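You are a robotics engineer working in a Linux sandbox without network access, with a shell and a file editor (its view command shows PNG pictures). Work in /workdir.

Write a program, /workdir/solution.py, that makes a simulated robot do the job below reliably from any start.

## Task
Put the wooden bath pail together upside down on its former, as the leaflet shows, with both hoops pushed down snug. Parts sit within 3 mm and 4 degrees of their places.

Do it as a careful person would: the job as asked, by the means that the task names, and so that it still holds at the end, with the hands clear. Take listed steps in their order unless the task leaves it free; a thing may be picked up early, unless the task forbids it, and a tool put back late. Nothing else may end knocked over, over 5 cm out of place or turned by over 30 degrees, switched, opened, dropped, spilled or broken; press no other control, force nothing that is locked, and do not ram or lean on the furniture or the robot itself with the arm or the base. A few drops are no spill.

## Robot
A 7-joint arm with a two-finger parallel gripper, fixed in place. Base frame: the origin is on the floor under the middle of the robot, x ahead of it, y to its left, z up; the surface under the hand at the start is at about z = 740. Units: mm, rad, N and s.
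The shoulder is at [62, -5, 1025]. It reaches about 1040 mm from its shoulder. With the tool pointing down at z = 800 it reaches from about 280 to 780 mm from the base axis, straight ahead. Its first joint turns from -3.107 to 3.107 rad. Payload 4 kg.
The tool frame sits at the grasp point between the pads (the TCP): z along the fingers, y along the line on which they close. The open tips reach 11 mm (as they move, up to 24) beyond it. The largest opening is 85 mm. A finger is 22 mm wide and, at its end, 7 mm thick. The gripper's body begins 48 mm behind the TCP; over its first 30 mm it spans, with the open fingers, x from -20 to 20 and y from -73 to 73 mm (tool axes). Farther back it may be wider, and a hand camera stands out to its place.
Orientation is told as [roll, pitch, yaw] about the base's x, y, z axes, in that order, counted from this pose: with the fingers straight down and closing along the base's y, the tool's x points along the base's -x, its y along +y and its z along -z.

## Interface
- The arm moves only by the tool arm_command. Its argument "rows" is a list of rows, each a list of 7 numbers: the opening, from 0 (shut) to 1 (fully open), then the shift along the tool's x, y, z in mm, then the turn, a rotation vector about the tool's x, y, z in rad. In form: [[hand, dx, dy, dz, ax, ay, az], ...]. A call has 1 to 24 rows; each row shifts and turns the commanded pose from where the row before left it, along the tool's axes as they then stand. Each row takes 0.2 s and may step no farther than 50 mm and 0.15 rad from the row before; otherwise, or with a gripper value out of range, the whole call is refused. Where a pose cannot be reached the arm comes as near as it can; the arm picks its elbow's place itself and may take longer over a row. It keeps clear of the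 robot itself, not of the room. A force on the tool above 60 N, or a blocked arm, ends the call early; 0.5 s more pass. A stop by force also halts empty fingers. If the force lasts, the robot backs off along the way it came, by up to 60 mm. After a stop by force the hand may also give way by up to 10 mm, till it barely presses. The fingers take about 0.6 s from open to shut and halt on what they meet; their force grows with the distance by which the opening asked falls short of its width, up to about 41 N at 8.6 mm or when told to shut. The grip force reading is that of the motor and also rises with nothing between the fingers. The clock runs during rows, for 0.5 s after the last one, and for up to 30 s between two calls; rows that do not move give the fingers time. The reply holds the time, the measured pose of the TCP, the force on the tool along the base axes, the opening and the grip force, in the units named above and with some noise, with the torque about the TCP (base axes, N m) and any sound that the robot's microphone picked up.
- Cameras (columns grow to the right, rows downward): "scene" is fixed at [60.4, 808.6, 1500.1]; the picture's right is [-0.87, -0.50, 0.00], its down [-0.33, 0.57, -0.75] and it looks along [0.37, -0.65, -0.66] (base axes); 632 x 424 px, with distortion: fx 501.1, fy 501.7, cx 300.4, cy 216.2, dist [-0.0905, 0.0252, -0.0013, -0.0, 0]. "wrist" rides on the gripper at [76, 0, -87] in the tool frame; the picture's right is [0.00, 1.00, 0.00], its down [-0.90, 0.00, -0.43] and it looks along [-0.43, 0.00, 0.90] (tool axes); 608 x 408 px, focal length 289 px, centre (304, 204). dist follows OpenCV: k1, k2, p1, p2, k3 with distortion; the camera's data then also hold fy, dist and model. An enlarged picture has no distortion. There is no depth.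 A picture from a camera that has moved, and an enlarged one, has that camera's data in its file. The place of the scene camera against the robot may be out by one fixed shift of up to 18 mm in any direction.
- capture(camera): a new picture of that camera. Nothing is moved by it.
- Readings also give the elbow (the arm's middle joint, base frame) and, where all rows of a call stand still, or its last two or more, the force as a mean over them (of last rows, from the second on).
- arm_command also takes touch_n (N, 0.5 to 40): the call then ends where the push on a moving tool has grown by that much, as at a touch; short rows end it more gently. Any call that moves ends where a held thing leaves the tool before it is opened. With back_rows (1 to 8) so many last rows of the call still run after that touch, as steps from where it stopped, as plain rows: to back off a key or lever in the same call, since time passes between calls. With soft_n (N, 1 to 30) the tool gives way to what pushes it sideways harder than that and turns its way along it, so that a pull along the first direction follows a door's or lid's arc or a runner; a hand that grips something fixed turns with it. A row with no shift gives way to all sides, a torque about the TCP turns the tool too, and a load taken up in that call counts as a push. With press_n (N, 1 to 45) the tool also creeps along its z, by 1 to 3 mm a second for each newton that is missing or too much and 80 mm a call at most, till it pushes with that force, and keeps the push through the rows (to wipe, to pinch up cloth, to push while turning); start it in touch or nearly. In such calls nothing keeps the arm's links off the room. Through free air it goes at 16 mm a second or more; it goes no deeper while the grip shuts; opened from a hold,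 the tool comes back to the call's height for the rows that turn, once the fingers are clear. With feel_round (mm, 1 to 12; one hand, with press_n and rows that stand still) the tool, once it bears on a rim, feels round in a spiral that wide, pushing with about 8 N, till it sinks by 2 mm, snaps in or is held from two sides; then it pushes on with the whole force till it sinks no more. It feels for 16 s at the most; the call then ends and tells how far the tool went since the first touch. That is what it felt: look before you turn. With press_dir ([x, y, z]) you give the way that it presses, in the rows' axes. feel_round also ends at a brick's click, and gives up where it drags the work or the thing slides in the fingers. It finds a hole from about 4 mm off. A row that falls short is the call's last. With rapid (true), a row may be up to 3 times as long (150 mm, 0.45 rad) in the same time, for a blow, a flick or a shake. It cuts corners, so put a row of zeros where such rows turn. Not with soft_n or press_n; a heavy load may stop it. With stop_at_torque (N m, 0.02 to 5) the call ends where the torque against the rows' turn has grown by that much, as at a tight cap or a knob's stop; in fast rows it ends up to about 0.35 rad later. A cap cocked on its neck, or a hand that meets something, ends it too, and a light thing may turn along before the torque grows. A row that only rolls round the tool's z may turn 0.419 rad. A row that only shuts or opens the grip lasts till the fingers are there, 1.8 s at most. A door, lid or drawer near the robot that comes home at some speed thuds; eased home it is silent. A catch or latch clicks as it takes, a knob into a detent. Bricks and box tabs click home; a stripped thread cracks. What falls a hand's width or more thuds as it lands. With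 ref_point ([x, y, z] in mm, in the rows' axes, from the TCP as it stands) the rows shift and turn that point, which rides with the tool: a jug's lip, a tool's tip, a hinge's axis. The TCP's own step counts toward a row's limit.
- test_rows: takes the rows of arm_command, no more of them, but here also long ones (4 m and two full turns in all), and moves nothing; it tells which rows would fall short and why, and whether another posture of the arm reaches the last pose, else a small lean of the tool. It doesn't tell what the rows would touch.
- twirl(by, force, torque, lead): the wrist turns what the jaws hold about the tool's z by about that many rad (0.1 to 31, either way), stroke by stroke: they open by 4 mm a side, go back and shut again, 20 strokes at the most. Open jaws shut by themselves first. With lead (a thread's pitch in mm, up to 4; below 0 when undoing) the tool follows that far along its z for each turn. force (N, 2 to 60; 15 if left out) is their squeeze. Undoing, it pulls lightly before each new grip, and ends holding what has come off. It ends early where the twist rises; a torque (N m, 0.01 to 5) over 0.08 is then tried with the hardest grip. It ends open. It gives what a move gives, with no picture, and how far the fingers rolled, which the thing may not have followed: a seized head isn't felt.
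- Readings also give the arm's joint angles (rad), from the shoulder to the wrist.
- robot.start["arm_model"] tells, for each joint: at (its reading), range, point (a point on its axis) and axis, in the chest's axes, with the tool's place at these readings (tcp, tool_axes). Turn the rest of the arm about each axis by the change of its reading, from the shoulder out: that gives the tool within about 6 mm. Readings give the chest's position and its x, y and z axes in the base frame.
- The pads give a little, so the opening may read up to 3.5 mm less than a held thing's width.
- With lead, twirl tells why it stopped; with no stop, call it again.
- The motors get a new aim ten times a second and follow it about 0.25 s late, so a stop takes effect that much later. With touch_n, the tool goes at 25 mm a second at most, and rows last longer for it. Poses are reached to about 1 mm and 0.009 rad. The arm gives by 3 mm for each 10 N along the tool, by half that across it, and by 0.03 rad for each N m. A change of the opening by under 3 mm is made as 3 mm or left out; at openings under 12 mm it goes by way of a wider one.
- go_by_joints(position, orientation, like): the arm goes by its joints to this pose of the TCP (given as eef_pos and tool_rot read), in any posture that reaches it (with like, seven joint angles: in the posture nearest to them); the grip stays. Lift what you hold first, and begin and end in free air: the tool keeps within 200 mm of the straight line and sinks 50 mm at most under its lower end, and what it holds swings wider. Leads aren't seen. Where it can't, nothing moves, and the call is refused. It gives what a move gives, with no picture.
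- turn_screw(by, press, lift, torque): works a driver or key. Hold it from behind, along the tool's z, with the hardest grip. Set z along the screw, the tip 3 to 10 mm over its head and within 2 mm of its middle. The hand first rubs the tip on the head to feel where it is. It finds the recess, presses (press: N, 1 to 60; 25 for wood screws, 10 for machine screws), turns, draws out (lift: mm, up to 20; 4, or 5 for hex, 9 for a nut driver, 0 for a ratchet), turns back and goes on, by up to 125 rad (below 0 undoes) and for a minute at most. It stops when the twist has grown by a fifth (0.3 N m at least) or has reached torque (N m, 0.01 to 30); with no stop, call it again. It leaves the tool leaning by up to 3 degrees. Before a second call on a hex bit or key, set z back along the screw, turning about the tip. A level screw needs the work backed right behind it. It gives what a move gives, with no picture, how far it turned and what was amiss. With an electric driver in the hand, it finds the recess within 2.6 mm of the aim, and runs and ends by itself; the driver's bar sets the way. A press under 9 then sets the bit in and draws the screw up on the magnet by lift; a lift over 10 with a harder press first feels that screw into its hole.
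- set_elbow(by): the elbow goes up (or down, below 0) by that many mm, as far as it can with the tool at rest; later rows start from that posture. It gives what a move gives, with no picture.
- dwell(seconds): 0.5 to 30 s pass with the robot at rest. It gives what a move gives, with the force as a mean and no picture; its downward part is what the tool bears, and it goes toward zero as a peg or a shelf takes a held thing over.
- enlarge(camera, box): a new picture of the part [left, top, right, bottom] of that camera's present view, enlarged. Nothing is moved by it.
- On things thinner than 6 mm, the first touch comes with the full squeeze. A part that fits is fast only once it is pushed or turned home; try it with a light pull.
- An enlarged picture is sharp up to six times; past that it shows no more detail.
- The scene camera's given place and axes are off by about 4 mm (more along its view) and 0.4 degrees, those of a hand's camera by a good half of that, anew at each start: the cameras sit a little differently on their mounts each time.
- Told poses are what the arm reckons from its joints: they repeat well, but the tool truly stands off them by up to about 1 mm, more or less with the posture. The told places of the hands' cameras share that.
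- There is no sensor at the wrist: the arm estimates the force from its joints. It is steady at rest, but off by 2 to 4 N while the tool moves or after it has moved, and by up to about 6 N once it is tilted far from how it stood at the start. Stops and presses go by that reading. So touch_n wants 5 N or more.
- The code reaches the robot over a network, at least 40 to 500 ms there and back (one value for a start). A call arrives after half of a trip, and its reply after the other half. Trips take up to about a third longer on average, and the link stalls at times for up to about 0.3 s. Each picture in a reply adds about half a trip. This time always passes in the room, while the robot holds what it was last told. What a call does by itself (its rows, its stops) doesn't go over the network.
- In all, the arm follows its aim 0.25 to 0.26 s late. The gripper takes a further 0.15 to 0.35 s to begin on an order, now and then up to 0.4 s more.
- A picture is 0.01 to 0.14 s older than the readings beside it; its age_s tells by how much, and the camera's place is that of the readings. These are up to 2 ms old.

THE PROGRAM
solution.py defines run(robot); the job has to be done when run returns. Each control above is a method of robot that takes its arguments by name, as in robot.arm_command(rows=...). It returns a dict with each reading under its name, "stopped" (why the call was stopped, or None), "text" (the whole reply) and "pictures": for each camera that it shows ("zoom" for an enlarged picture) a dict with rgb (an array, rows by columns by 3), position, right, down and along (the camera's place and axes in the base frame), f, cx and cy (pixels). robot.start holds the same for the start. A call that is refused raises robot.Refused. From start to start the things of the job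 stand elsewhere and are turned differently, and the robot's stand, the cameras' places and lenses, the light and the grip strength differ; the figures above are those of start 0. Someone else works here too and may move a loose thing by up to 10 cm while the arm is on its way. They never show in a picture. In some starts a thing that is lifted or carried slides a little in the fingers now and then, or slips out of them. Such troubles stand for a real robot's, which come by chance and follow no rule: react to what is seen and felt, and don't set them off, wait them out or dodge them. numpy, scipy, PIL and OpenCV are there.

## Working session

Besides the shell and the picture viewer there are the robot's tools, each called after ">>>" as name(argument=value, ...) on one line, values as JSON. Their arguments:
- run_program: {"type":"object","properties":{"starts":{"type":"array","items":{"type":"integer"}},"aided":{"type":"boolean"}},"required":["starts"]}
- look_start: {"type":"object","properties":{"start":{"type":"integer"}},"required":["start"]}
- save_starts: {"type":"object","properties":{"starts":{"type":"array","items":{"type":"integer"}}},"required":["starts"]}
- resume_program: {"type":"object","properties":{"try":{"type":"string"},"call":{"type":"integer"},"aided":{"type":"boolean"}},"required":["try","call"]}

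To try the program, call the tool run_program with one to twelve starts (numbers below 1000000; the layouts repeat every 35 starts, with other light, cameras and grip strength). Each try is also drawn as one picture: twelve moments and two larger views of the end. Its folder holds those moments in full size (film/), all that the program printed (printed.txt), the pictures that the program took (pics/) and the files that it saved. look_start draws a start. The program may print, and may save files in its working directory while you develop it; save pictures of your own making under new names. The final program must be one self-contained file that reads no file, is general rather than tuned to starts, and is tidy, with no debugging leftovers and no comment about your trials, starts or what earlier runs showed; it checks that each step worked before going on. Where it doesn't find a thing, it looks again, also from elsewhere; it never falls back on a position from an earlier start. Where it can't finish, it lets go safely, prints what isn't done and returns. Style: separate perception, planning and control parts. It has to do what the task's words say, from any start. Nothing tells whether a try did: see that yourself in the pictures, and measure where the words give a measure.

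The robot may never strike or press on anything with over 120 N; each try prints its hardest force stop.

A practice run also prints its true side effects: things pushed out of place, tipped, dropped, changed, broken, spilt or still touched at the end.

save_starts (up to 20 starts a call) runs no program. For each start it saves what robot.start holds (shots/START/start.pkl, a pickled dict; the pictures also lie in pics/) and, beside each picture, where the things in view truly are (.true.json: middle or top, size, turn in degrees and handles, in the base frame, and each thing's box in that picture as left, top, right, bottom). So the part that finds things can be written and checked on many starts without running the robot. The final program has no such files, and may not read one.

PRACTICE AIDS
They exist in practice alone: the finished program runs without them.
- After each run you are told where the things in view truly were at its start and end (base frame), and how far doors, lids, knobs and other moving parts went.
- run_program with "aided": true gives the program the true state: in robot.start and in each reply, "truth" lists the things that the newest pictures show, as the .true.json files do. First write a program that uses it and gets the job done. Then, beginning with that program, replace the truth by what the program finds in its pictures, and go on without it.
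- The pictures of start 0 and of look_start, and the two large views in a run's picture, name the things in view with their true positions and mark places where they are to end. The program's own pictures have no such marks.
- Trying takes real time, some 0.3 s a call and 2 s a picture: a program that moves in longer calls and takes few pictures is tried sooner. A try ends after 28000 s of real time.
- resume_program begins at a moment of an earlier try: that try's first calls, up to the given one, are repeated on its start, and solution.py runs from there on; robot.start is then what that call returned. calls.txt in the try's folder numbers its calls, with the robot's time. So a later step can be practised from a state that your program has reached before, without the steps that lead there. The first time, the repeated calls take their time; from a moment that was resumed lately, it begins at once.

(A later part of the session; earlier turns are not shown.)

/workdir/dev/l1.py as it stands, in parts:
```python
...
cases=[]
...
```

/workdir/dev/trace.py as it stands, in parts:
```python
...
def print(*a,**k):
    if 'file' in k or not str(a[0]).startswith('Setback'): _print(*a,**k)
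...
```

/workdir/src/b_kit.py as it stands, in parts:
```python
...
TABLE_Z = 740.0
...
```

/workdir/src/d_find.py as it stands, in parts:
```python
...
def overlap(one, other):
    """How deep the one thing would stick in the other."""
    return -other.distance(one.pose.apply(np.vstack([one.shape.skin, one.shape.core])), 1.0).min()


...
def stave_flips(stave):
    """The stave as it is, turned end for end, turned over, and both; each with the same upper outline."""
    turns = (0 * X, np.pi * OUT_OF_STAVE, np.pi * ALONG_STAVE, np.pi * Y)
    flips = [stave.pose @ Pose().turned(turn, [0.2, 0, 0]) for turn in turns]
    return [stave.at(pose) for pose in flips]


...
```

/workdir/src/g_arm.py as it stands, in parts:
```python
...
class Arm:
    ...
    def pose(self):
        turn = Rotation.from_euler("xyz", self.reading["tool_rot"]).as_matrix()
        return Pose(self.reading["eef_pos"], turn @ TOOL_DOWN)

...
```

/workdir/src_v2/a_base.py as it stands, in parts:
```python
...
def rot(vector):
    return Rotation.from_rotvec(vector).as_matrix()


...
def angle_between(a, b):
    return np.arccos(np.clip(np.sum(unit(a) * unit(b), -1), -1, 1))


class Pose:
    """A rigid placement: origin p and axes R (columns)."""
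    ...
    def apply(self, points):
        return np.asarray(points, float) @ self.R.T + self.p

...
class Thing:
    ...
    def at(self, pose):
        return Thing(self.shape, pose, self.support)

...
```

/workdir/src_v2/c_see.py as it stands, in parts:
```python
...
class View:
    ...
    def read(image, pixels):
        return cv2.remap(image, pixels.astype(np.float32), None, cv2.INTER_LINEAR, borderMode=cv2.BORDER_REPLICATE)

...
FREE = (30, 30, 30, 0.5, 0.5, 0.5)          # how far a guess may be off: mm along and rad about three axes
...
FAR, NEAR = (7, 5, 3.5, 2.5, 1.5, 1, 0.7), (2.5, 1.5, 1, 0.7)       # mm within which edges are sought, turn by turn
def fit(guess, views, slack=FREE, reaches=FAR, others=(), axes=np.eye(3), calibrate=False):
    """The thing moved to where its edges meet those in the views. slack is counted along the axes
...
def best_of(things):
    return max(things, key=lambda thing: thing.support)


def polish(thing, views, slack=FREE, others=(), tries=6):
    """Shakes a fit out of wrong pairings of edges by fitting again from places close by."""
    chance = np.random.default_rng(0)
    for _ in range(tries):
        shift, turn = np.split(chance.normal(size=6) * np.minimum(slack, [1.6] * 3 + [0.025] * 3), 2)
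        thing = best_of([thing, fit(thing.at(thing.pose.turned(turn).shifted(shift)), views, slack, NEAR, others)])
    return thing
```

```bash
cd /workdir && cat src/g_arm.py
```

```text
# =============================================================================================
# Control
# =============================================================================================

ROW_TIME, ROWS_PER_CALL = 0.2, 24
FAST, CARRY, STEADY, SLOW = 240.0, 180.0, 110.0, 35.0     # mm/s


class Arm:
    """Moves the tool by poses in the base frame and keeps track of the commanded pose."""

    def __init__(self, robot):
        self.robot = robot
        self.reading = robot.start
        self.kin = Kinematics(robot.start)
        self.aim = self.pose
        self.opening = float(min(self.width, MAX_OPENING))

    @property
    def pose(self):
        turn = Rotation.from_euler("xyz", self.reading["tool_rot"]).as_matrix()
        return Pose(self.reading["eef_pos"], turn @ TOOL_DOWN)

    width = property(lambda self: self.reading["grip_width"])
    force = property(lambda self: np.array(self.reading["contact_force"]))
    joints = property(lambda self: np.array(self.reading["joint angles"]))

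    def send(self, poses, **options):
        """Runs one row to each pose. Returns why the motion stopped early, or None."""
        for first in range(0, len(poses), ROWS_PER_CALL):
            rows, aim = [], self.aim
            for pose in poses[first:first + ROWS_PER_CALL]:
                step = aim.inv() @ pose
                rows.append([self.opening / MAX_OPENING, *map(float, step.p), *map(float, rotvec(step.R))])
                aim = pose
            try:
                self.reading = self.robot.arm_command(rows=rows, **options)
            except self.robot.Refused as refusal:
                return f"refused: {refusal}"
            stopped = self.reading["stopped"]
            distance, angle = aim.gap(self.pose)
            if not stopped and (distance > 12 or angle > 0.08):
                stopped = "fell short"
            self.aim = self.pose if stopped else aim
            if stopped:
                return stopped
        return None

    def move(self, *legs, **options):
        """Runs legs one after another; each is a speed followed by the poses to go through."""
        rows, start = [], self.aim
        for speed, *targets in legs:
            poses = [start, *targets]
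            gaps = np.array([a.gap(b) for a, b in zip(poses, targets)])
            lengths = np.max(gaps / [ROW_TIME * speed, min(0.14, speed / 800)], 1) + 1e-6
            marks = np.r_[0, np.cumsum(lengths)]
            for mark in np.linspace(0, marks[-1], int(np.ceil(marks[-1])) + 1)[1:]:
                k = min(np.searchsorted(marks, mark), len(targets)) - 1
                rows.append(poses[k].towards(poses[k + 1], (mark - marks[k]) / lengths[k]))
            start = poses[-1]
        return self.send(rows, **options)

    def grip(self, opening, wait=4):
        """Sets the jaws' opening and gives them time."""
        self.opening = float(np.clip(opening, 0, MAX_OPENING))
        if self.send([self.aim] * wait):
            self.send([self.aim] * wait)

    def raise_elbow(self):
        """Brings the elbow back on top when it has wandered to one side."""
        if abs(self.joints[2]) > 0.7:
            with suppress(self.robot.Refused):
                self.reading = self.robot.set_elbow(by=150)
                self.aim = self.pose

    def untwist(self):
        """Goes by the joints to the usual posture, if the shoulder is turned away from the tool."""
        for reach in (370, 450, 320):
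            if abs(wrap(self.joints[0] - bearing(self.aim.p))) > 1.3:
                target = Pose(reach * unit(self.aim.p * [1, 1, 0]) + (TABLE_Z + 380) * Z, TOOL_DOWN)
                self.go_by_joints(target, self.kin.follow([[target]])[0][0, 0])

    def go_by_joints(self, target, joints):
        orientation = Rotation.from_matrix(target.R @ TOOL_DOWN.T).as_euler("xyz")
        try:
            self.reading = self.robot.go_by_joints(
                position=target.p.tolist(), orientation=orientation.tolist(), like=joints.tolist())
        except self.robot.Refused:
            return "refused"
        self.aim = self.pose if self.reading["stopped"] else target
        return self.reading["stopped"]


class Setback(Exception):
    """A step did not go as it should."""


@dataclass
class Load:
    """A held thing: its pose in the tool's frame, the grip that took it and from where, and what the jaws read."""
    thing: Thing
    grip: Grip
    origin: Pose
    width: float
    setbacks: int = 0


class Hand:
    """Travels clear of things, takes hold and lets go, and takes pictures with the wrist camera."""

    def __init__(self, robot, world):
        self.robot, self.world, self.arm = robot, world, Arm(robot)
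        self.planner = Planner(self.arm.kin, world, lambda: self.arm.joints)
        self.camera = Camera(robot.start["pictures"]["wrist"], self.arm.pose)
        self.load = None
        self.goal = self.arm.pose       # of the way that was last taken

    @property
    def body(self):
        """Points all over the hand and its load, in the tool's frame."""
        if self.load is None:
            return hand_points(round(self.arm.opening))
        thing = self.load.thing
        return np.vstack([hand_points(round(self.load.width)), thing.pose.apply(thing.shape.skin)])

    @property
    def held(self):
        """The load where it is now."""
        return self.load.thing.at(self.arm.pose @ self.load.thing.pose)

    def raised(self, tool):
        return self.arm.kin.raised(tool, self.body, CRUISE)

    def check(self, stopped):
        """Raises a setback if the load is gone or the motion stopped early."""
        load = self.load
        if load and (self.arm.width < max(load.width - 2.5, 0.4 * load.width) or "left the tool" in (stopped or "")):
            self.load = None
            raise Setback(f"the {load.thing.shape.name} slipped out of the fingers")
        if stopped:
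            raise Setback(stopped)

    def move(self, *legs, **options):
        self.check(self.arm.move(*legs, **options))

    def ease_to(self, goal, touch=13):
        """Goes slowly to the goal and says whether it got there untouched. The force reading can jump
        as the arm sets off, so only a second stop counts."""
        for _ in range(2):
            stopped = self.arm.move((SLOW, goal), (SLOW, goal), touch_n=touch)
            self.check(stopped if stopped and "force" not in stopped else None)
            if not stopped or self.arm.pose.gap(goal)[0] < 1:
                return True
        return False

    def travel(self, way):
        """Goes up, over and down to the way's first pose, and comes to rest there."""
        arm, body, first = self.arm, self.body, way.poses[0]
        self.goal = way.goal
        if arm.aim.apply(body)[:, 2].min() > CRUISE - 10:
            arm.raise_elbow()
        up, over = self.raised(arm.aim), self.raised(first)
        ends, _ = arm.kin.solve(np.array([up.p, over.p]), np.array([up.R, over.R]), np.array([arm.joints, way.joints]))
        for floor in CRUISE + np.array([0, 60, 130]):
            swing = arm.kin.swing(up, over, *ends, body[::6], floor)
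            if clearance(body[::6], swing[2:-2:2], self.world.bounds()) > 0:
                break
        speed = CARRY if self.load else FAST
        stopped = arm.move((speed, up), (speed, *swing[1:]), (speed, over), (speed, first), (speed, first))
        if stopped == "fell short" and arm.pose.apply(body)[:, 2].min() > CRUISE - 10:
            stopped = (arm.move((speed, arm.aim.shifted(60 * Z))) or arm.go_by_joints(over.shifted(60 * Z), ends[1])
                       or arm.move((speed, first), (speed, first)))
        self.check(stopped)

    def descend(self, way):
        """Goes on from the way's first pose to its goal, feeling its way after the second."""
        self.move((STEADY, way.poses[1]), (STEADY, way.poses[1]))
        for pose in way.poses[2:]:
            if not self.ease_to(pose) and self.arm.pose.gap(pose)[0] > 2:
                raise Setback("something is in the way")

    def picture(self, points):
        """A view from where the hand is, enlarged to the points."""
        box = self.camera.box_around(points, self.arm.pose)
        if box[2] - box[0] < 0.9 * self.camera.size[0]:
            picture = self.robot.enlarge(camera="wrist", box=box)["pictures"]["zoom"]
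        else:
            picture = self.robot.capture(camera="wrist")["pictures"]["wrist"]
        return View(picture, self.camera, self.arm.width)

    def look(self, target, radius, distance, count, steep=deg(28), leans=(0, 0.5, 1, 1.45)):
        """Views of the surroundings of the target from several sides. A load is not tilted for them."""
        target, views = np.array(target, float), []
        ring = np.vstack([target + radius * heading(deg(np.arange(0, 360, 30))) + up * Z for up in (-35, 35)])
        if not self.load:
            self.arm.opening = MAX_OPENING
        for away in distance + np.array([0, 45, 90, 180]):
            if self.load:
                tools = [self.raised(self.camera.aimed(rot(Z * yaw) @ self.arm.aim.R, target, away))
                         for yaw in deg(np.arange(-40, 41, 20))]
            else:
                tools = viewpoints(self.camera, target, away, steep * np.array(leans))
            for way in self.planner.looks(tools, self.camera, self.body, count - len(views), steep):
                self.travel(way)
                views.append(self.picture(ring))
                views[-1].load = [self.held] if self.load else []
            if len(views) == count:
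                break
        if not views:
            raise Setback("there is no place to look from")
        return views

    def take(self, thing, grip, shift):
        """Goes in from the way's first pose, corrected by shift, and grips and lifts the thing."""
        first, before, goal = [shift @ pose for pose in grip.way.poses]
        self.descend(Way([first, before, goal.shifted(-grip.sink * Z)]))
        for opening in grip.closing:
            self.arm.grip(opening)
        if not max(grip.width - 3.5, 1.2) < self.arm.width < grip.width + 2.5:
            self.release(grip.opening, before)
            raise Setback(f"the jaws missed the {thing.shape.name}")
        self.world.forget(thing)
        self.load = Load(thing.at(grip.held), grip, shift @ thing.pose, self.arm.width)
        self.move((SLOW, goal.shifted(14 * Z)), (STEADY, self.raised(goal)))

    def release(self, opening, *back):
        """Opens the jaws, backs off through the poses and rises."""
        self.load = None
        self.arm.grip(opening)
        self.move((2 * SLOW, *back), (STEADY, self.raised(back[-1])))

    def put_back(self):
        """Lowers the load to where it was taken, as far as it goes, and lets go of it."""
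        load = self.load
        goal = load.origin.shifted(Z) @ load.thing.pose.inv()
        way = lowering_way(goal)
        way.joints = load.grip.way.joints
        self.travel(way)
        self.ease_to(goal)
        self.world.put(self.held)
        first, before = [self.arm.aim @ load.grip.way.goal.inv() @ pose for pose in load.grip.way.poses[:2]]
        self.release(load.grip.opening, before, first)
```

```bash
cd /workdir && cat src/h_job.py
```

```text
# =============================================================================================
# The job: keeping track of the things
# =============================================================================================

TABLE_MIDDLE, TABLE_HALF = np.array([580.0, 80.0]), np.array([280.0, 560.0])    # where things are sought


class Watch:
    """Takes pictures, and keeps the world up to date with what they show."""

    def __init__(self, hand, world):
        self.hand, self.world = hand, world
        self.overviews = 0
        self.searches = 0       # for staves, since one was last moved
        self.fresh = []         # the staves that have just been seen from close by

    @property
    def missing(self):
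        """How many staves are neither in the hand nor at a known place."""
        load = self.hand.load
        return STAVES - len(self.world.all(STAVE)) - bool(load and load.thing.shape is STAVE)

    def overview(self):
        """Views of the whole table, from other places each time."""
        aside = 70 * heading(2.4 * self.overviews) * (self.overviews > 0)
        self.overviews += 1
        spots = sorted([(560, 320, 750), (560, -170, 750)], key=lambda spot: abs(spot[1] - self.hand.arm.pose.p[1]))
        return [view for spot in spots for view in self.hand.look(spot + aside, 330, 480, 2, deg(16))]

    def survey(self):
        """Finds the former, the boards, the bottom and the hoops anywhere on the table."""
        world, views = self.world, self.overview()
        former = find_former(views, TABLE_MIDDLE, TABLE_HALF)
        if former.support > 0.2:
            close = self.hand.look(former.pose.apply(60 * Z), 112, 290, 5)
            former = fit(former, close + views, ON_TOP_ROUND, (9, *FAR, 0.7), calibrate=True)
        found = [former]
        for shape in (RACK, TRAY):
            found.append(find_board(shape, views, TABLE_MIDDLE, TABLE_HALF, found))
        for thing, sure in zip(found, (SURE_FORMER, SURE_BOARD, SURE_BOARD)):
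            if thing.support < sure:
                self.hand.camera.error = Pose()
                raise Setback(f"the {thing.shape.name} is not found")
        world.things = found
        for shape in (BOTTOM, THIN_HOOP, BROAD_HOOP):
            self.seek_round(shape, views, TABLE_MIDDLE, TABLE_HALF)

    def check_former(self, views):
        """Notes where the former stands, and seeks it if the views do not show it where it was."""
        world, former = self.world, self.world.one(FORMER)
        whole = len(world.seated()) == STAVES
        guess = Thing(PAIL if whole else FORMER, former.pose)
        others = world.but(former, *(world.all(STAVE) if whole else ()))
        seen = fit(guess, views, (1.5, 1.5, *ON_TOP_ROUND[2:]), FAR[2:], others)
        if seen.support < SURE_FORMER or seen.pose.gap(former.pose)[0] > 3:
            views = self.hand.look(former.pose.apply(40 * Z), 210, 380, 3)
            seen = best_of([fit(guess, views, ON_TOP_ROUND, FAR, others), find_former(views, former.pose.p[:2], 130)])
            if seen.support < SURE_FORMER:
                raise Setback("the former is not found")
        shift = world.off_centre(seen)
        world.shift_former(shift)
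        if np.linalg.norm(shift) > 3 and world.in_groove() and not world.hooped():
            self.review(former.pose.p, 100)

    def seek_round(self, shape, views, middle, half):
        """Notes the bottom or a hoop if the views show it."""
        world = self.world
        world.forget(world.one(shape))
        thing = find_round(shape, views, middle, half, world.things)
        return world.put(thing) if thing.support > 0.3 else None

    def locate(self, shape):
        """The bottom or a hoop, seen from close by; it is sought farther off if it is not where it was."""
        world = self.world
        for _ in range(2):
            thing = world.one(shape) or self.seek_round(shape, self.overview(), TABLE_MIDDLE, TABLE_HALF)
            if thing is None:
                break
            views = self.hand.look(thing.pose.p + 10 * Z, 115, 290, 3)
            seen = fit_round(thing, views, world.but(thing))
            if seen.support > SURE_ROUND:
                return world.put(seen)
            self.seek_round(shape, views, thing.pose.p[:2], 110)
        raise Setback(f"the {shape.name} is not found")

    def gauge(self, *shapes):
        """Measures from the side how these hoops sit on the pail."""
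        world = self.world
        views = self.hand.look(world.on_former(0, 0, 50).p, 100, 270, 3, deg(50), (0.85, 1))
        self.check_former(views)
        for shape in shapes:
            hoop = find_on_pail(shape, views, world.one(FORMER))
            if hoop.support < SURE_ROUND:
                self.locate(shape)
                raise Setback(f"the {shape.name} is not round the staves")
            world.put(hoop)
        return views

    def review(self, middle, radius, count=3, guesses=()):
        """Checks the staves about a place against new views, and looks for those that are missing."""
        world = self.world
        views = self.hand.look((*middle[:2], 775), radius + 50, 230 + radius, count, deg(24))

        def near(thing, more=0):
            return np.linalg.norm((thing.pose.p - middle)[:2]) < radius + more

        for stave in filter(near, world.all(STAVE)):
            world.forget(stave)
            seen = find_again(stave, views, world.things)
            if seen:
                world.put(seen)
        if near(world.one(FORMER), STAVE_RADIUS):
            groove = [Thing(STAVE, world.on_former(STAVE_RADIUS, angle, 50)) for angle in deg(np.arange(0, 360, 6))]
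            guesses = [*guesses, *(guess for guess in groove if near(guess) and fits_in(guess, world.all(STAVE)))]
        if self.missing:
            world.things += find_staves(views, middle[:2], radius, self.missing, world.obstacles(), guesses)
        world.align()
        self.fresh = list(filter(near, world.all(STAVE))) if radius < 100 else []

    def search_staves(self):
        """Looks for missing staves: on the rack, then all over the table, then at its parts from closer by."""
        world, rack = self.world, self.world.one(RACK)
        self.searches += 1
        if not world.all(STAVE) or self.searches > 1:
            self.review(rack.pose.apply((-20, -50, 0)), 200, 4, [Thing(STAVE, rack.pose @ place) for place in RACK_PLACES])
        if self.missing:
            for guess in find_staves(self.overview(), TABLE_MIDDLE, TABLE_HALF, self.missing, world.obstacles()):
                self.review(guess.pose.p, 65, 3, [guess])
        if self.searches > 1:
            spots = [TABLE_MIDDLE + TABLE_HALF * [x, y] for x in (-0.5, 0.3) for y in (-0.4, 0, 0.4, 0.8)]
            for spot in sorted(spots, key=lambda spot: np.linalg.norm(spot - rack.pose.p[:2])):
                if self.missing:
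                    self.review(np.r_[spot, TABLE_Z], 150)

    def confirm(self, thing):
        """From the hand's place over the thing: by how much it lies off where it was believed to be."""
        view = self.hand.picture(thing.pose.apply(thing.shape.skin))
        slack = (2, 2, 0.3, 0.02, 0.02, 0.04) if thing.shape is STAVE else (1, 1, 0.2, 0.003, 0.003, 1e-5)
        seen = fit(thing, [view], slack, FAR[2:], self.world.but(thing))
        distance, turn = seen.pose.gap(thing.pose)
        if seen.support < 0.35 or distance > 3.5 or turn > deg(5):
            raise Setback(f"the {thing.shape.name} is not where it was")
        return seen.pose @ thing.pose.inv()

    def check_load(self, over_former):
        """Sees how the held thing sits in the fingers, and where the former is if the hand is over that."""
        hand, held = self.hand, self.hand.held
        view = hand.picture(held.pose.apply(held.shape.skin))
        seen = find_in_hand(held, view, self.world.things)
        if seen.support < SURE_HELD:
            raise Setback(f"the {held.shape.name} is not seen in the fingers")
        hand.load.thing = seen.at(view.tool.inv() @ seen.pose)
        if over_former:
            view = hand.picture(self.world.one(FORMER).pose.apply(FORMER.skin))
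            view.load = [seen]
            self.check_former([view])

    def check_seat(self, stave):
        """From the hand's place over a stave that was just put in the groove: whether it stands at its place."""
        world = self.world
        view = self.hand.picture(stave.pose.apply(STAVE.skin))
        stave = world.put(fit(stave, [view], (1.5, 1.5, 0.3, 0.015, 0.015, 0.03), NEAR, world.but(stave)), stave)
        return stave.support > 0.55 and stave in world.seated().values()


# =============================================================================================
# The job: its steps and their order
# =============================================================================================

MOST_STEPS, MOST_SETBACKS = 160, 30


def need(plan, what):
    if plan is None:
        raise Setback(f"there is no way to {what}")
    return plan


class Job:
    """Does the next step that is still open, as long as there is one."""

    def __init__(self, robot):
        self.world = World()
        self.hand = Hand(robot, self.world)
        self.arm, self.planner, self.watch = self.hand.arm, self.hand.planner, Watch(self.hand, self.world)
        self.doubts = []            # places where things may no longer be as believed
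        self.ring_seen = False      # whether all the staves have been looked over on the former
        self.pushes = dict.fromkeys(HOOP_SEATS, 0)

    def pick(self, thing, grip):
        self.arm.opening = grip.opening
        self.hand.travel(grip.way)
        self.hand.take(thing, grip, self.watch.confirm(thing))

    def carry(self, plan):
        """Brings the load along the way that plan() gives, after a look at it from the way's first pose."""
        hand = self.hand
        for _ in range(3):
            way = plan()
            hand.travel(way)
            self.watch.check_load(self.world.radius(hand.held) < 100)
            way = plan()
            if way.poses[0].gap(self.arm.aim)[0] < 25:
                break
        hand.travel(way)
        hand.descend(way)
        return way

    def take_round(self, shape):
        thing = self.watch.locate(shape)
        if self.on_top(thing) if shape is BOTTOM else self.world.round_staves(thing):
            return
        if shape is BOTTOM:
            self.world.put(Thing(PEDESTAL, Pose(thing.pose.p)))
        grips = self.planner.free_grips((bottom_grips if shape is BOTTOM else hoop_grips)(thing), self.world.obstacles(thing))
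        self.pick(thing, need(next(grips, None), f"take the {shape.name}"))

    # The bottom

    def on_top(self, bottom):
        return abs(self.world.height(bottom) - FORMER_TOP) < 4 and self.world.radius(bottom) < 70

    def lay_bottom(self):
        world, hand = self.world, self.hand
        way = self.carry(lambda: need(self.planner.first_free(bottom_ways(world, hand.load.thing.pose), hand_points(22),
                                                              world.obstacles(), 0.3), "lay the bottom down"))
        world.put(hand.held)
        hand.release(22, self.arm.aim.shifted(-35 * way.goal.z))
        self.watch.locate(BOTTOM)

    def centre_bottom(self):
        world, hand = self.world, self.hand
        bottom = world.one(BOTTOM)
        way = need(self.planner.first_free(centring_ways(world, bottom), hand_points(40), world.obstacles(bottom), 1.0),
                   "centre the bottom")
        self.arm.opening = 40
        hand.travel(way)
        self.watch.confirm(bottom)
        hand.descend(way)
        back = way.goal.towards(way.poses[1], 0.6)
        hand.move((SLOW, back), (STEADY, hand.raised(back)))
        world.put(bottom.at(bottom.pose.shifted(-world.off_centre(bottom))))
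        self.watch.locate(BOTTOM)

    # The staves

    def move_stave(self):
        """Picks up the handiest stave, or drags one that cannot be gripped where it lies."""
        choice = self.planner.next_stave()
        if choice is None:
            self.world.forget(*self.world.loose())
        stave, plan = need(choice, "take a stave")
        if stave.pose.z[2] < 0.995 and stave not in self.watch.fresh:
            self.watch.review(stave.pose.p, 65)
            return
        self.watch.fresh, self.watch.searches, self.ring_seen = [], 0, False
        if isinstance(plan, Grip):
            self.pick(stave, plan)
        else:
            self.drag(stave, plan)

    def drag(self, stave, way):
        arm, hand = self.arm, self.hand
        _, near, touch, end = way.poses
        arm.opening = 12
        hand.travel(way)
        self.watch.confirm(stave)
        hand.move((STEADY, near))
        hand.ease_to(touch.shifted(-1.5 * Z))
        arm.move((SLOW, arm.aim.shifted(end.p - touch.p)), press_n=8, press_dir=(-Z @ touch.R).tolist())
        arm.aim = arm.pose
        hand.move((STEADY, hand.raised(arm.aim)))
        self.world.put(stave.at(stave.pose.shifted(end.p - touch.p)), stave)
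        self.watch.review(end.p, 85)

    def set_stave_down(self):
        world, hand, load = self.world, self.hand, self.hand.load
        way = self.carry(lambda: need(self.planner.setting_down(load.thing.pose, load.grip.opening), "set the stave down"))
        placed = hand.held
        if world.radius(placed) > 90:
            world.put(placed)
            hand.release(load.grip.opening, way.goal.shifted(-45 * way.goal.z))
            self.watch.review(placed.pose.p, 50)
            return
        if self.arm.pose.p[2] > way.goal.p[2] + 2.2:
            raise Setback("the stave has not gone down into the groove")
        placed = world.put(placed.at(placed.pose.shifted(Z * (50 - world.height(placed)))))
        hand.release(15, way.goal.shifted(-20 * way.goal.z))
        self.arm.opening = 45
        hand.move((STEADY, way.goal.shifted(75 * Z)), (STEADY, way.goal.shifted(75 * Z)))
        if not self.watch.check_seat(placed):
            self.planner.mishaps.append(way.goal)
            self.watch.review(placed.pose.p, 65)

    def search_staves(self):
        self.watch.search_staves()
        if self.watch.missing and not self.world.loose():
            raise Setback("a stave is not found")

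    def look_ring_over(self):
        self.watch.review(self.world.one(FORMER).pose.p, 100, 4)
        self.ring_seen = True

    # The hoops

    def lay_hoop(self):
        world, hand, load = self.world, self.hand, self.hand.load
        shape = load.thing.shape
        self.carry(lambda: need(self.planner.first_free(hoop_ways(world, load.thing.pose), hand_points(14),
                                                        world.obstacles(*world.all(STAVE)), 0.3), f"lay the {shape.name} on"))
        world.put(Thing(shape, world.on_former(0, 0, HOOP_SEATS[shape])))
        hand.release(14, self.arm.aim.shifted(20 * Z))
        self.pushes[shape] = 0

    def push_hoop(self, shape):
        """Pushes the hoop down at three places, the highest first; harder each time that it is needed."""
        world, hand = self.world, self.hand
        if not self.pushes[shape]:
            self.watch.gauge(shape)
        hoop = world.one(shape)
        self.pushes[shape] += 1
        top = min(world.height(hoop), HOOP_SEATS[shape]) + shape.bounds[1][2] - self.pushes[shape]
        others = world.obstacles(hoop, *world.all(STAVE))
        self.arm.opening = 0
        for angle in bearing(hoop.pose.z) + deg([180, 60, 300]):
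            way = need(self.planner.first_free(pushing_ways(world, hoop, angle, top), hand_points(0), others, 0.3),
                       f"push the {shape.name} down")
            hand.travel(way)
            hand.descend(Way(way.poses[:-1]))
            hand.ease_to(way.goal, min(8 + 6 * self.pushes[shape], 30))
            hand.move((2 * SLOW, way.poses[1]), (STEADY, way.poses[0]))
        self.watch.gauge(*(shape for shape, pushes in self.pushes.items() if pushes))
        if not self.snug(shape):
            raise Setback(f"the {shape.name} is not down yet")

    def snug(self, shape):
        hoop = self.world.one(shape)
        return (self.pushes[shape] and self.world.height(hoop) < HOOP_SEATS[shape] + 1.5
                and angle_between(hoop.pose.z, Z) < deg(2))

    # Deciding

    def next_step(self):
        """What is still to do, and the action that goes towards it; None once the pail is done."""
        world, watch, load = self.world, self.watch, self.hand.load
        if not world.things:
            return "finding the parts", watch.survey
        if load and load.setbacks > 2:
            return f"the {load.thing.shape.name}", self.put_back
        if self.doubts:
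            return "finding the parts", lambda: watch.review(self.doubts.pop(), 130)
        if load:
            shape = load.thing.shape
            return f"the {shape.name}", {BOTTOM: self.lay_bottom, STAVE: self.set_stave_down}.get(shape, self.lay_hoop)
        if watch.missing and (not watch.searches or not world.loose()):
            return "finding the staves", self.search_staves
        bottom = world.one(BOTTOM)
        if bottom is None or not self.on_top(bottom):
            return "the bottom", lambda: self.take_round(BOTTOM)
        if world.radius(bottom) > 1.2 and not world.seated():
            return "the bottom", self.centre_bottom
        if world.loose():
            return "the staves", self.move_stave
        if not self.ring_seen:
            return "the staves", self.look_ring_over
        for shape in HOOP_SEATS:
            hoop = world.one(shape)
            if hoop is None or not world.round_staves(hoop):
                return f"the {shape.name}", lambda: self.take_round(shape)
            if not self.snug(shape):
                return f"the {shape.name}", lambda: self.push_hoop(shape)
        return None

    def put_back(self):
        self.doubts.append(self.hand.load.origin.p)
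        self.hand.put_back()

    def recover(self):
        """Backs off to free air after a setback, and notes that things may have moved about there."""
        arm, hand = self.arm, self.hand
        self.planner.mishaps.append(hand.goal)
        if hand.load:
            hand.load.setbacks += 1
        if self.world.things and not self.ring_seen and (not hand.load or hand.load.thing.shape is STAVE):
            self.doubts = [arm.aim.p]
        self.ring_seen = self.ring_seen and (self.world.hooped() or bool(hand.load))
        back = arm.aim if hand.load else arm.aim.shifted(-20 * arm.aim.z)
        arm.move((2 * SLOW, back), (STEADY, hand.raised(back)))
        arm.untwist()

    def run(self):
        setbacks = 0
        self.arm.untwist()
        for _ in range(MOST_STEPS):
            step = self.next_step()
            if step is None or setbacks == MOST_SETBACKS:
                break
            try:
                step[1]()
            except Setback as setback:
                print(f"Setback with {step[0]}: {setback}")
                setbacks += 1
                self.recover()
        if self.hand.load:
            with suppress(Setback):
                self.hand.put_back()
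        self.arm.move((STEADY, self.hand.raised(self.arm.aim).shifted(40 * Z)))
        print("The pail is together." if step is None else f"Not done: {step[0]} and what comes after.")


def run(robot):
    Job(robot).run()
```

```bash
cd /workdir && cat dev/trace.py dev/l1.py dev/rv.py dev/sm.py dev/tr.sh build.sh; ls /workdir /workdir/runs 2>/dev/null | head -80
```

```text
# ---- development trace
import pickle as _pk, time as _tm, traceback as _tb
_LOG=open('trace.txt','w'); _J=[None]; _TR=[[]]; _VIEWS=[]
np.set_printoptions(suppress=True,precision=1,linewidth=200)
def _log(*a):
    j=_J[0]; print(f"{j.arm.reading['t']:.0f}" if j else '',*a,file=_LOG,flush=True)
def _d(t):
    if t is None: return 'None'
    s=f"{t.shape.name}{t.pose.p} t{np.degrees(angle_between(t.pose.z,Z)):.1f} s{t.support:.2f}"
    if t.shape is STAVE and _J[0].world.one(FORMER) and _J[0].world.radius(t)<95: s+=f' r{_J[0].world.radius(t):.1f}'
    if t.shape is STAVE: s+=f" y{np.degrees(bearing(t.pose.x)):.0f}"+(' up' if t.pose.x[2]>0.3 else ' hollow' if t.pose.x[2]<-0.3 else '')
    key={'stave':'pail stave','thin hoop':'thin','broad hoop':'broad','bottom':'bottom','former':'former'}.get(t.shape.name)
    c=t.pose.apply([0,0,{'thin hoop':6,'broad hoop':10,'bottom':5,'former':31}.get(t.shape.name,0)])
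    T=[x for x in _TR[0] if key and key in x['name']]
    if T:
        x=min(T,key=lambda x:np.linalg.norm(c-x['centre'])); s+=f" |e{c-x['centre']} t{x['tilt']} y{x['yaw']:.0f}"
    return s
class _Robot:
    def __init__(s,r): s._r=r; s.start=r.start; s.Refused=r.Refused; s.n=0
    def __getattr__(s,k):
        f=getattr(s._r,k)
        def g(**kw):
            r=f(**kw); s.n+=1
            if r.get('truth') and r.get('pictures'): _TR[0]=r['truth']
            if r.get('stopped'): _log('  STOP',s.n,k,r['stopped'][:70],r['eef_pos'],r['contact_force'],r['grip_width'])
            if k in('set_elbow','go_by_joints'): _log('  ',k,_J[0].arm.joints.round(2).tolist(),'->',r['joint angles'])
            return r
        return g
def _wrap(cls,name,after=None,before=None):
    f=getattr(cls,name) if cls else globals()[name]
    def g(*a,**k):
        if before: before(*a,**k)
        r=f(*a,**k)
        if after: after(r,*a,**k)
        return r
    if cls: setattr(cls,name,g)
    else: globals()[name]=g
for _c,_ns in ((Job,'lay_bottom take_round set_stave_down drag centre_bottom move_stave search_staves lay_hoop push_hoop recover look_ring_over put_back'),(Watch,'survey review locate gauge overview')):
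    for _n in _ns.split(): _wrap(_c,_n,before=lambda j,*a,_n=_n,**k:_log('==',_n,'call',j.hand.robot.n,'pic',len(_VIEWS),f'cpu{_tm.process_time():.0f}'))
_wrap(Watch,'survey',after=lambda r,j:[_log('  board',_d(t)) for t in j.world.things[:3]])
_wrap(Watch,'check_former',before=lambda j,v:_log('  former',(lambda f,s:f'd{(s.pose.p-f.pose.p)[:2]} s{s.support:.2f}')(j.world.one(FORMER),fit(j.world.one(FORMER),v,(1.5,1.5,*ON_TOP_ROUND[2:]),FAR[2:],j.world.but(j.world.one(FORMER))))))
_wrap(Hand,'ease_to',after=lambda r,h,g,*a:_log('  ease',r,h.arm.pose.p-g.p,'F',h.arm.force))
_wrap(World,'put',after=lambda r,*a,**k:_log('  put',_d(r)))
_wrap(None,'find_staves',after=lambda r,*a,**k:[_log('  found',_d(t)) for t in r])
_wrap(None,'find_in_hand',after=lambda r,h,v,o:_log('  inhand',_d(r),'d',v.tool.R.T@(r.pose.p-h.pose.p),np.degrees(v.tool.R.T@rotvec(r.pose.R@h.pose.R.T))))
_wrap(Watch,'confirm',after=lambda r,j,t:_log('  confirm',_d(t.at(r@t.pose)),'d',(r@t.pose).p-t.pose.p))
_wrap(Hand,'take',before=lambda h,t,g,*a:_log('  take',f'open{g.opening} w{g.width:.1f} cost{g.way.cost:.1f} z',(100*g.way.goal.z).round(),'at',g.held.inv().p),after=lambda r,h,*a:_log('  holding',h.load.width,h.arm.width))
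_wrap(Setback,'__init__',before=lambda s,m:_log('  SETBACK',m))
_print=print
def print(*a,**k):
    if 'file' in k or not str(a[0]).startswith('Setback'): _print(*a,**k)
_wrap(Hand,'picture',after=lambda v,h,p:_VIEWS.append(dict(rgb=cv2.imencode('.png',v.colour.astype(np.uint8))[1],told=(v.told.p,v.told.R),f=v.focal,c=v.centre,w=h.arm.width,truth=_TR[0],
    cam=(h.camera.told.p,h.camera.told.R,h.camera.error.p,h.camera.error.R),load=h.load and (h.load.thing.shape.name,h.load.thing.pose.p,h.load.thing.pose.R),
    world=[(t.shape.name,t.pose.p,t.pose.R) for t in h.world.things],q=h.arm.joints)))
def run(robot):
    j=Job(_Robot(robot)); _J[0]=j
    try: j.run()
    except Exception: _log(_tb.format_exc()); print(_tb.format_exc()[-600:])
    _pk.dump(_VIEWS,open('views.pkl','wb')); print('t',round(j.arm.reading['t']),'calls',j.hand.robot.n,'pics',len(_VIEWS),'cpu',round(_tm.process_time()))
exec(open('/workdir/dev/rv.py').read().split("if __name__")[0])
import re
def old(stave,views,others):
    stave = best_of([fit(flip, views, FREE, FAR[1:], others) for flip in stave_flips(stave)])
    return polish(stave, views, FREE, others, 3)
def refine(stave, views, others):
    for _ in range(3):
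        jolts = [Pose(along * Z, rot(roll * Z)) for along, roll in ((0, 0), (12, 0), (-12, 0), (0, 0.16), (0, -0.16))]
        fits = [fit(flip.at(flip.pose @ jolt), views, FREE, FAR[1:], others) for flip in stave_flips(stave) for jolt in jolts]
        best = polish(best_of(fits), views, FREE, others, 3)
        gain, stave = best.support - stave.support, best_of([stave, best])
        if gain < 0.04:
            break
    return stave
cases=[]
for d in sorted(glob.glob('/workdir/runs/02[12]_*')):
    L=open(d+'/trace.txt').read(); 
    if 'start29' in d or not re.search('== review',L): continue
    r=RV(d.split('/')[-1]); seen=[]
    for k in [int(m) for m in re.findall(r'== review call \d+ pic (\d+)',L)]:
        if k+4>len(r.d): continue
        tr=[x for j in range(3) for x in r.d[k+j]['truth'] if 'pail stave' in x['name'] and x['tilt']>20]; w=r.world(k+3)
        for s in w.all(STAVE):
            if s.pose.z[2]<0.9 and tr:
                x=min(tr,key=lambda x:np.linalg.norm(s.pose.p-x['centre']))
                if np.linalg.norm(s.pose.p-x['centre'])<25 and tuple(x['centre']) not in seen:
                    vs=r.views(k,k+1,k+2)
                    if all(v.frames(s.pose.p[None],30)[0] for v in vs): seen.append(tuple(x['centre'])); cases.append((d[-11:],k,vs,s,w.but(s),x))
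part=int(sys.argv[1]); rng=np.random.default_rng(0); R=[]
for n,k,vs,s,O,x in cases[part::2]:
    s.support=0; G=[s]+[f.at(f.pose@Pose(rng.normal(size=3)*[2,2,6],rot(rng.normal(size=3)*[.04,.04,.12]))) for f in stave_flips(s)[1:]]
    t=time.time(); A=[old(g,vs,O) for g in G]; t1=time.time(); B=[refine(g,vs,O) for g in G]; t2=time.time(); ref=best_of(A+B)
    ok=lambda f:f.pose.gap(ref.pose)[0]<2 and f.pose.gap(ref.pose)[1]<0.08
    R.append([np.mean([ok(f) for f in A]),np.mean([ok(f) for f in B]),(t1-t)/4,(t2-t1)/4]); e=np.linalg.norm(ref.pose.p-x['centre']); dt=np.degrees(angle_between(ref.pose.z,Z))-x['tilt']
    if R[-1][1]<1 or e>2 or abs(dt)>2 or ref.support<0.66: print(n,k,f'ref s{ref.support:.2f} e{e:.1f} dt{dt:.0f}',R[-1][:2],[round(f.support,2) for f in B])
print(len(R),np.mean(R,0))
exec(open('/workdir/dev/ds.py').read()); exec(open('/workdir/dev/top.py').read())
SH={x.name:x for x in (FORMER,RACK,TRAY,THIN_HOOP,BROAD_HOOP,BOTTOM,STAVE,PEDESTAL)}
st=pickle.load(open('/workdir/shots/0/start.pkl','rb')); kin=Kinematics(st)
class RV:
    def __init__(s,run):
        s.dir=sorted(glob.glob(f'/workdir/runs/*{run}'))[-1]; s.d=pickle.load(open(s.dir+'/views.pkl','rb'))
    def cam(s,k):
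        c=Camera.__new__(Camera); e=s.d[k]['cam']; c.told=Pose(*e[:2]); c.error=Pose(*e[2:]); c.focal=289.4; c.centre=np.array([304,204]); c.size=np.array([608,408]); return c
    def view(s,k,cam=None):
        e=s.d[k]; P=Pose(*e['told'])
        return View(dict(rgb=cv2.imdecode(e['rgb'],1),f=e['f'],cx=e['c'][0]+.5,cy=e['c'][1]+.5,position=P.p,down=P.y,along=P.z),cam or s.cam(k),e['w'])
    def views(s,*ks):
        c=s.cam(ks[-1]); return [s.view(k,c) for k in ks]
    def world(s,k):
        w=World(); w.things=[Thing(SH[n],Pose(p,R)) for n,p,R in s.d[k]['world']]; return w
    def load(s,k):
        l=s.d[k]['load']; return l and Thing(SH[l[0]],Pose(*l[1:]))
    def show(s,ks,cols=3,w=500,over=True):
        ims=[]
        for k in ks:
            v=s.view(k); T=[t for t in s.world(k).things if t.shape not in (RACK,TRAY,PEDESTAL)]; l=s.load(k)
            ims.append(draw(v,(T+([l.at(v.tool@l.pose)] if l else [])) if over else [],1,s.world(k).all(RACK),crop=False))
        sheet(ims,'/workdir/v/a.png',cols,w,w*2//3,list(ks))
if __name__=='__main__' and len(sys.argv)>2 and sys.argv[0].endswith('rv.py'):
    RV(sys.argv[1]).show(eval(sys.argv[2]),*map(int,sys.argv[3:]))
import sys,glob,re
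for d in sorted(glob.glob(f'/workdir/runs/{sys.argv[1]}_*'),key=lambda d:int(d.split('start')[1])):
    try: L=open(d+'/trace.txt').read().splitlines()
    except Exception: print(d,'no trace'); continue
    c=lambda k:sum(k in l for l in L)
    print('##',d.split('/')[-1],'t',L[-1].split()[0],'takes',c('  take '),'edge',sum('  take ' in l and float(re.search(r' w([\d.]+)',l)[1])>30 for l in L),'drag',c('== drag'),'reviews',c('== review'),'centre',c('== centre'),'joints',c('go_by'))
    prev=''; last=''
    for l in L:
        if '  take ' in l: last=re.search(r' w([\d.]+)',l)[1]
        if l.split()[1:2]==['==']: call=re.search(r'call \d+ pic \d+',l)[0]; step=l.split()[2]
        if 'SETBACK' in l and l.split('SETBACK')[1]!=prev: prev=l.split('SETBACK')[1]; print('  ',l.split()[0],step,call,'w'+last,prev[:70])
        if 'Error' in l: print('  ',l[:150])
#!/bin/bash
# tr.sh run t0 t1 [width] : compact trace
awk -v a=$2 -v b=$3 '$1>=a && $1<=b' /workdir/runs/$1/trace.txt | grep -v "set_elbow\|  former d" | sed -E 's/ +/ /g; s/\[ /[/g; s/ \]/]/g; s/\. / /g; s/\.\]/]/g; s/ cpu[0-9]+//; s/stave\[/[/' | cut -c1-${4:-125}
#!/bin/bash
cd /workdir; cat src/*.py "$@" > solution.py
/workdir:
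build.sh
dev
montage.py
old
pics
runs
shots
solution.py
src
src_v1
src_v2
start0
v

/workdir/runs:
002_start1
004_start0
005_start0
006_start0
007_start0
008_start0
009_start0
010_start0
011_start0
012_start0
013_start0
014_start25
014_start3
014_start5
014_start9
015_start10
015_start15
015_start18
015_start19
015_start20
015_start21
015_start26
015_start27
015_start29
015_start33
016_start0
016_start12
017_start0
017_start1
017_start12
017_start14
018_start10
018_start11
018_start13
018_start17
018_start2
018_start20
018_start21
018_start32
018_start33
018_start5
018_start7
018_start9
019_start14
020_start14
021_start0
021_start1
021_start10
021_start2
021_start3
021_start4
021_start5
021_start6
021_start8
021_start9
022_start1
022_start16
022_start19
022_start2
022_start20
022_start21
022_start29
022_start4
022_start5
```

```bash
cd /workdir && cp -r src src_v3 && cat > dev/l2.py <<'EOF'
exec(open('/workdir/dev/l1.py').read().split("part=int")[0])
def sunk(thing, others):
    return max([TABLE_Z - thing.pose.apply(thing.shape.skin)[:, 2].min()] + [overlap(thing, other) for other in others])
part=int(sys.argv[1]); R=[]
for n,k,vs,s,O,x in cases[part::2]:
    jolts = [Pose(along * Z, rot(roll * Z)) for along, roll in ((0, 0), (12, 0), (-12, 0), (0, 0.16), (0, -0.16))]
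    F=[fit(flip.at(flip.pose @ jolt), vs, FREE, FAR[1:], O) for flip in stave_flips(s) for jolt in jolts]
    F+=[polish(f,vs,FREE,O,2) for f in sorted(F,key=lambda f:-f.support)[:4]]
    good=lambda f:np.linalg.norm(f.pose.p-x['centre'])<2.5 and abs(np.degrees(angle_between(f.pose.z,Z))-x['tilt'])<3
    G=[f for f in F if good(f)]; B=[f for f in F if not good(f)]
    g=best_of(G) if G else None; b=best_of(B) if B else None
    d=lambda f:'none' if f is None else f's{f.support:.2f} sunk{sunk(f,O):.1f} e{np.linalg.norm(f.pose.p-x["centre"]):.1f} dt{np.degrees(angle_between(f.pose.z,Z))-x["tilt"]:.0f}'
    if g is None or (b and b.support>g.support-0.08): print(n,k,'tilt',x['tilt'],'GOOD',d(g),'BAD',d(b))
    if g: R.append(sunk(g,O))
print(np.percentile(R,[0,10,50,90,100]))
EOF
(python dev/l2.py 0 > /tmp/o0 2>&1 & python dev/l2.py 1 > /tmp/o1 2>&1; wait); cat /tmp/o0 /tmp/o1
```

```text
/021_start1 63 tilt 95 GOOD s0.65 sunk1.5 e2.3 dt0 BAD s0.65 sunk2.5 e2.6 dt1
021_start10 90 tilt 95 GOOD s0.76 sunk1.2 e0.8 dt-0 BAD s0.82 sunk2.9 e3.7 dt-10
/021_start3 73 tilt 95 GOOD s0.67 sunk0.4 e0.4 dt0 BAD s0.71 sunk3.2 e2.4 dt-9
/021_start9 53 tilt 95 GOOD s0.71 sunk0.8 e1.0 dt-0 BAD s0.67 sunk2.9 e3.7 dt-9
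/022_start1 70 tilt 95 GOOD s0.73 sunk-0.3 e1.5 dt-0 BAD s0.66 sunk2.8 e2.9 dt-9
022_start19 90 tilt 90 GOOD none BAD s0.51 sunk-1.0 e12.5 dt0
022_start19 227 tilt 90 GOOD none BAD s0.50 sunk2.4 e14.0 dt-1
022_start19 286 tilt 90 GOOD none BAD s0.50 sunk-1.0 e29.0 dt-1
022_start19 333 tilt 62 GOOD none BAD s0.43 sunk-1.0 e9.3 dt12
022_start20 69 tilt 95 GOOD s0.63 sunk0.2 e0.9 dt-0 BAD s0.61 sunk3.0 e2.6 dt-10
/022_start4 83 tilt 95 GOOD s0.74 sunk0.6 e0.8 dt1 BAD s0.74 sunk3.0 e3.2 dt-9
/022_start5 174 tilt 95 GOOD s0.82 sunk0.6 e0.3 dt0 BAD s0.76 sunk2.7 e3.3 dt-10
[-0.26  0.09  0.7   1.43  1.74]
/021_start1 58 tilt 95 GOOD s0.75 sunk1.6 e1.7 dt-0 BAD s0.67 sunk3.0 e5.7 dt-9
021_start10 61 tilt 95 GOOD s0.78 sunk1.1 e1.0 dt0 BAD s0.75 sunk3.0 e2.3 dt-9
/021_start2 33 tilt 95 GOOD s0.72 sunk0.5 e0.6 dt0 BAD s0.73 sunk2.9 e2.5 dt-9
/021_start3 57 tilt 88 GOOD s0.64 sunk-0.1 e1.7 dt-1 BAD s0.60 sunk4.9 e3.1 dt-9
/021_start6 65 tilt 95 GOOD s0.74 sunk0.6 e1.4 dt-0 BAD s0.71 sunk4.8 e3.3 dt-10
/021_start9 58 tilt 95 GOOD s0.74 sunk1.2 e1.1 dt-1 BAD s0.67 sunk2.7 e3.4 dt-10
/022_start1 75 tilt 95 GOOD s0.65 sunk0.8 e1.5 dt-1 BAD s0.66 sunk3.0 e4.0 dt-10
022_start19 57 tilt 90 GOOD none BAD s0.42 sunk2.0 e20.6 dt-12
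022_start19 227 tilt 95 GOOD s0.70 sunk0.5 e0.5 dt-0 BAD s0.73 sunk5.7 e3.9 dt-10
022_start19 319 tilt 62 GOOD none BAD s0.43 sunk-1.0 e9.8 dt12
/022_start2 70 tilt 95 GOOD s0.76 sunk1.0 e1.0 dt-0 BAD s0.75 sunk4.3 e3.6 dt-10
/022_start4 72 tilt 95 GOOD s0.72 sunk-0.4 e1.5 dt0 BAD s0.71 sunk2.8 e3.5 dt-10
/022_start5 142 tilt 95 GOOD s0.75 sunk0.4 e0.3 dt0 BAD s0.68 sunk3.8 e3.4 dt-10
[-1.   -0.13  0.64  1.32  2.8 ]
```

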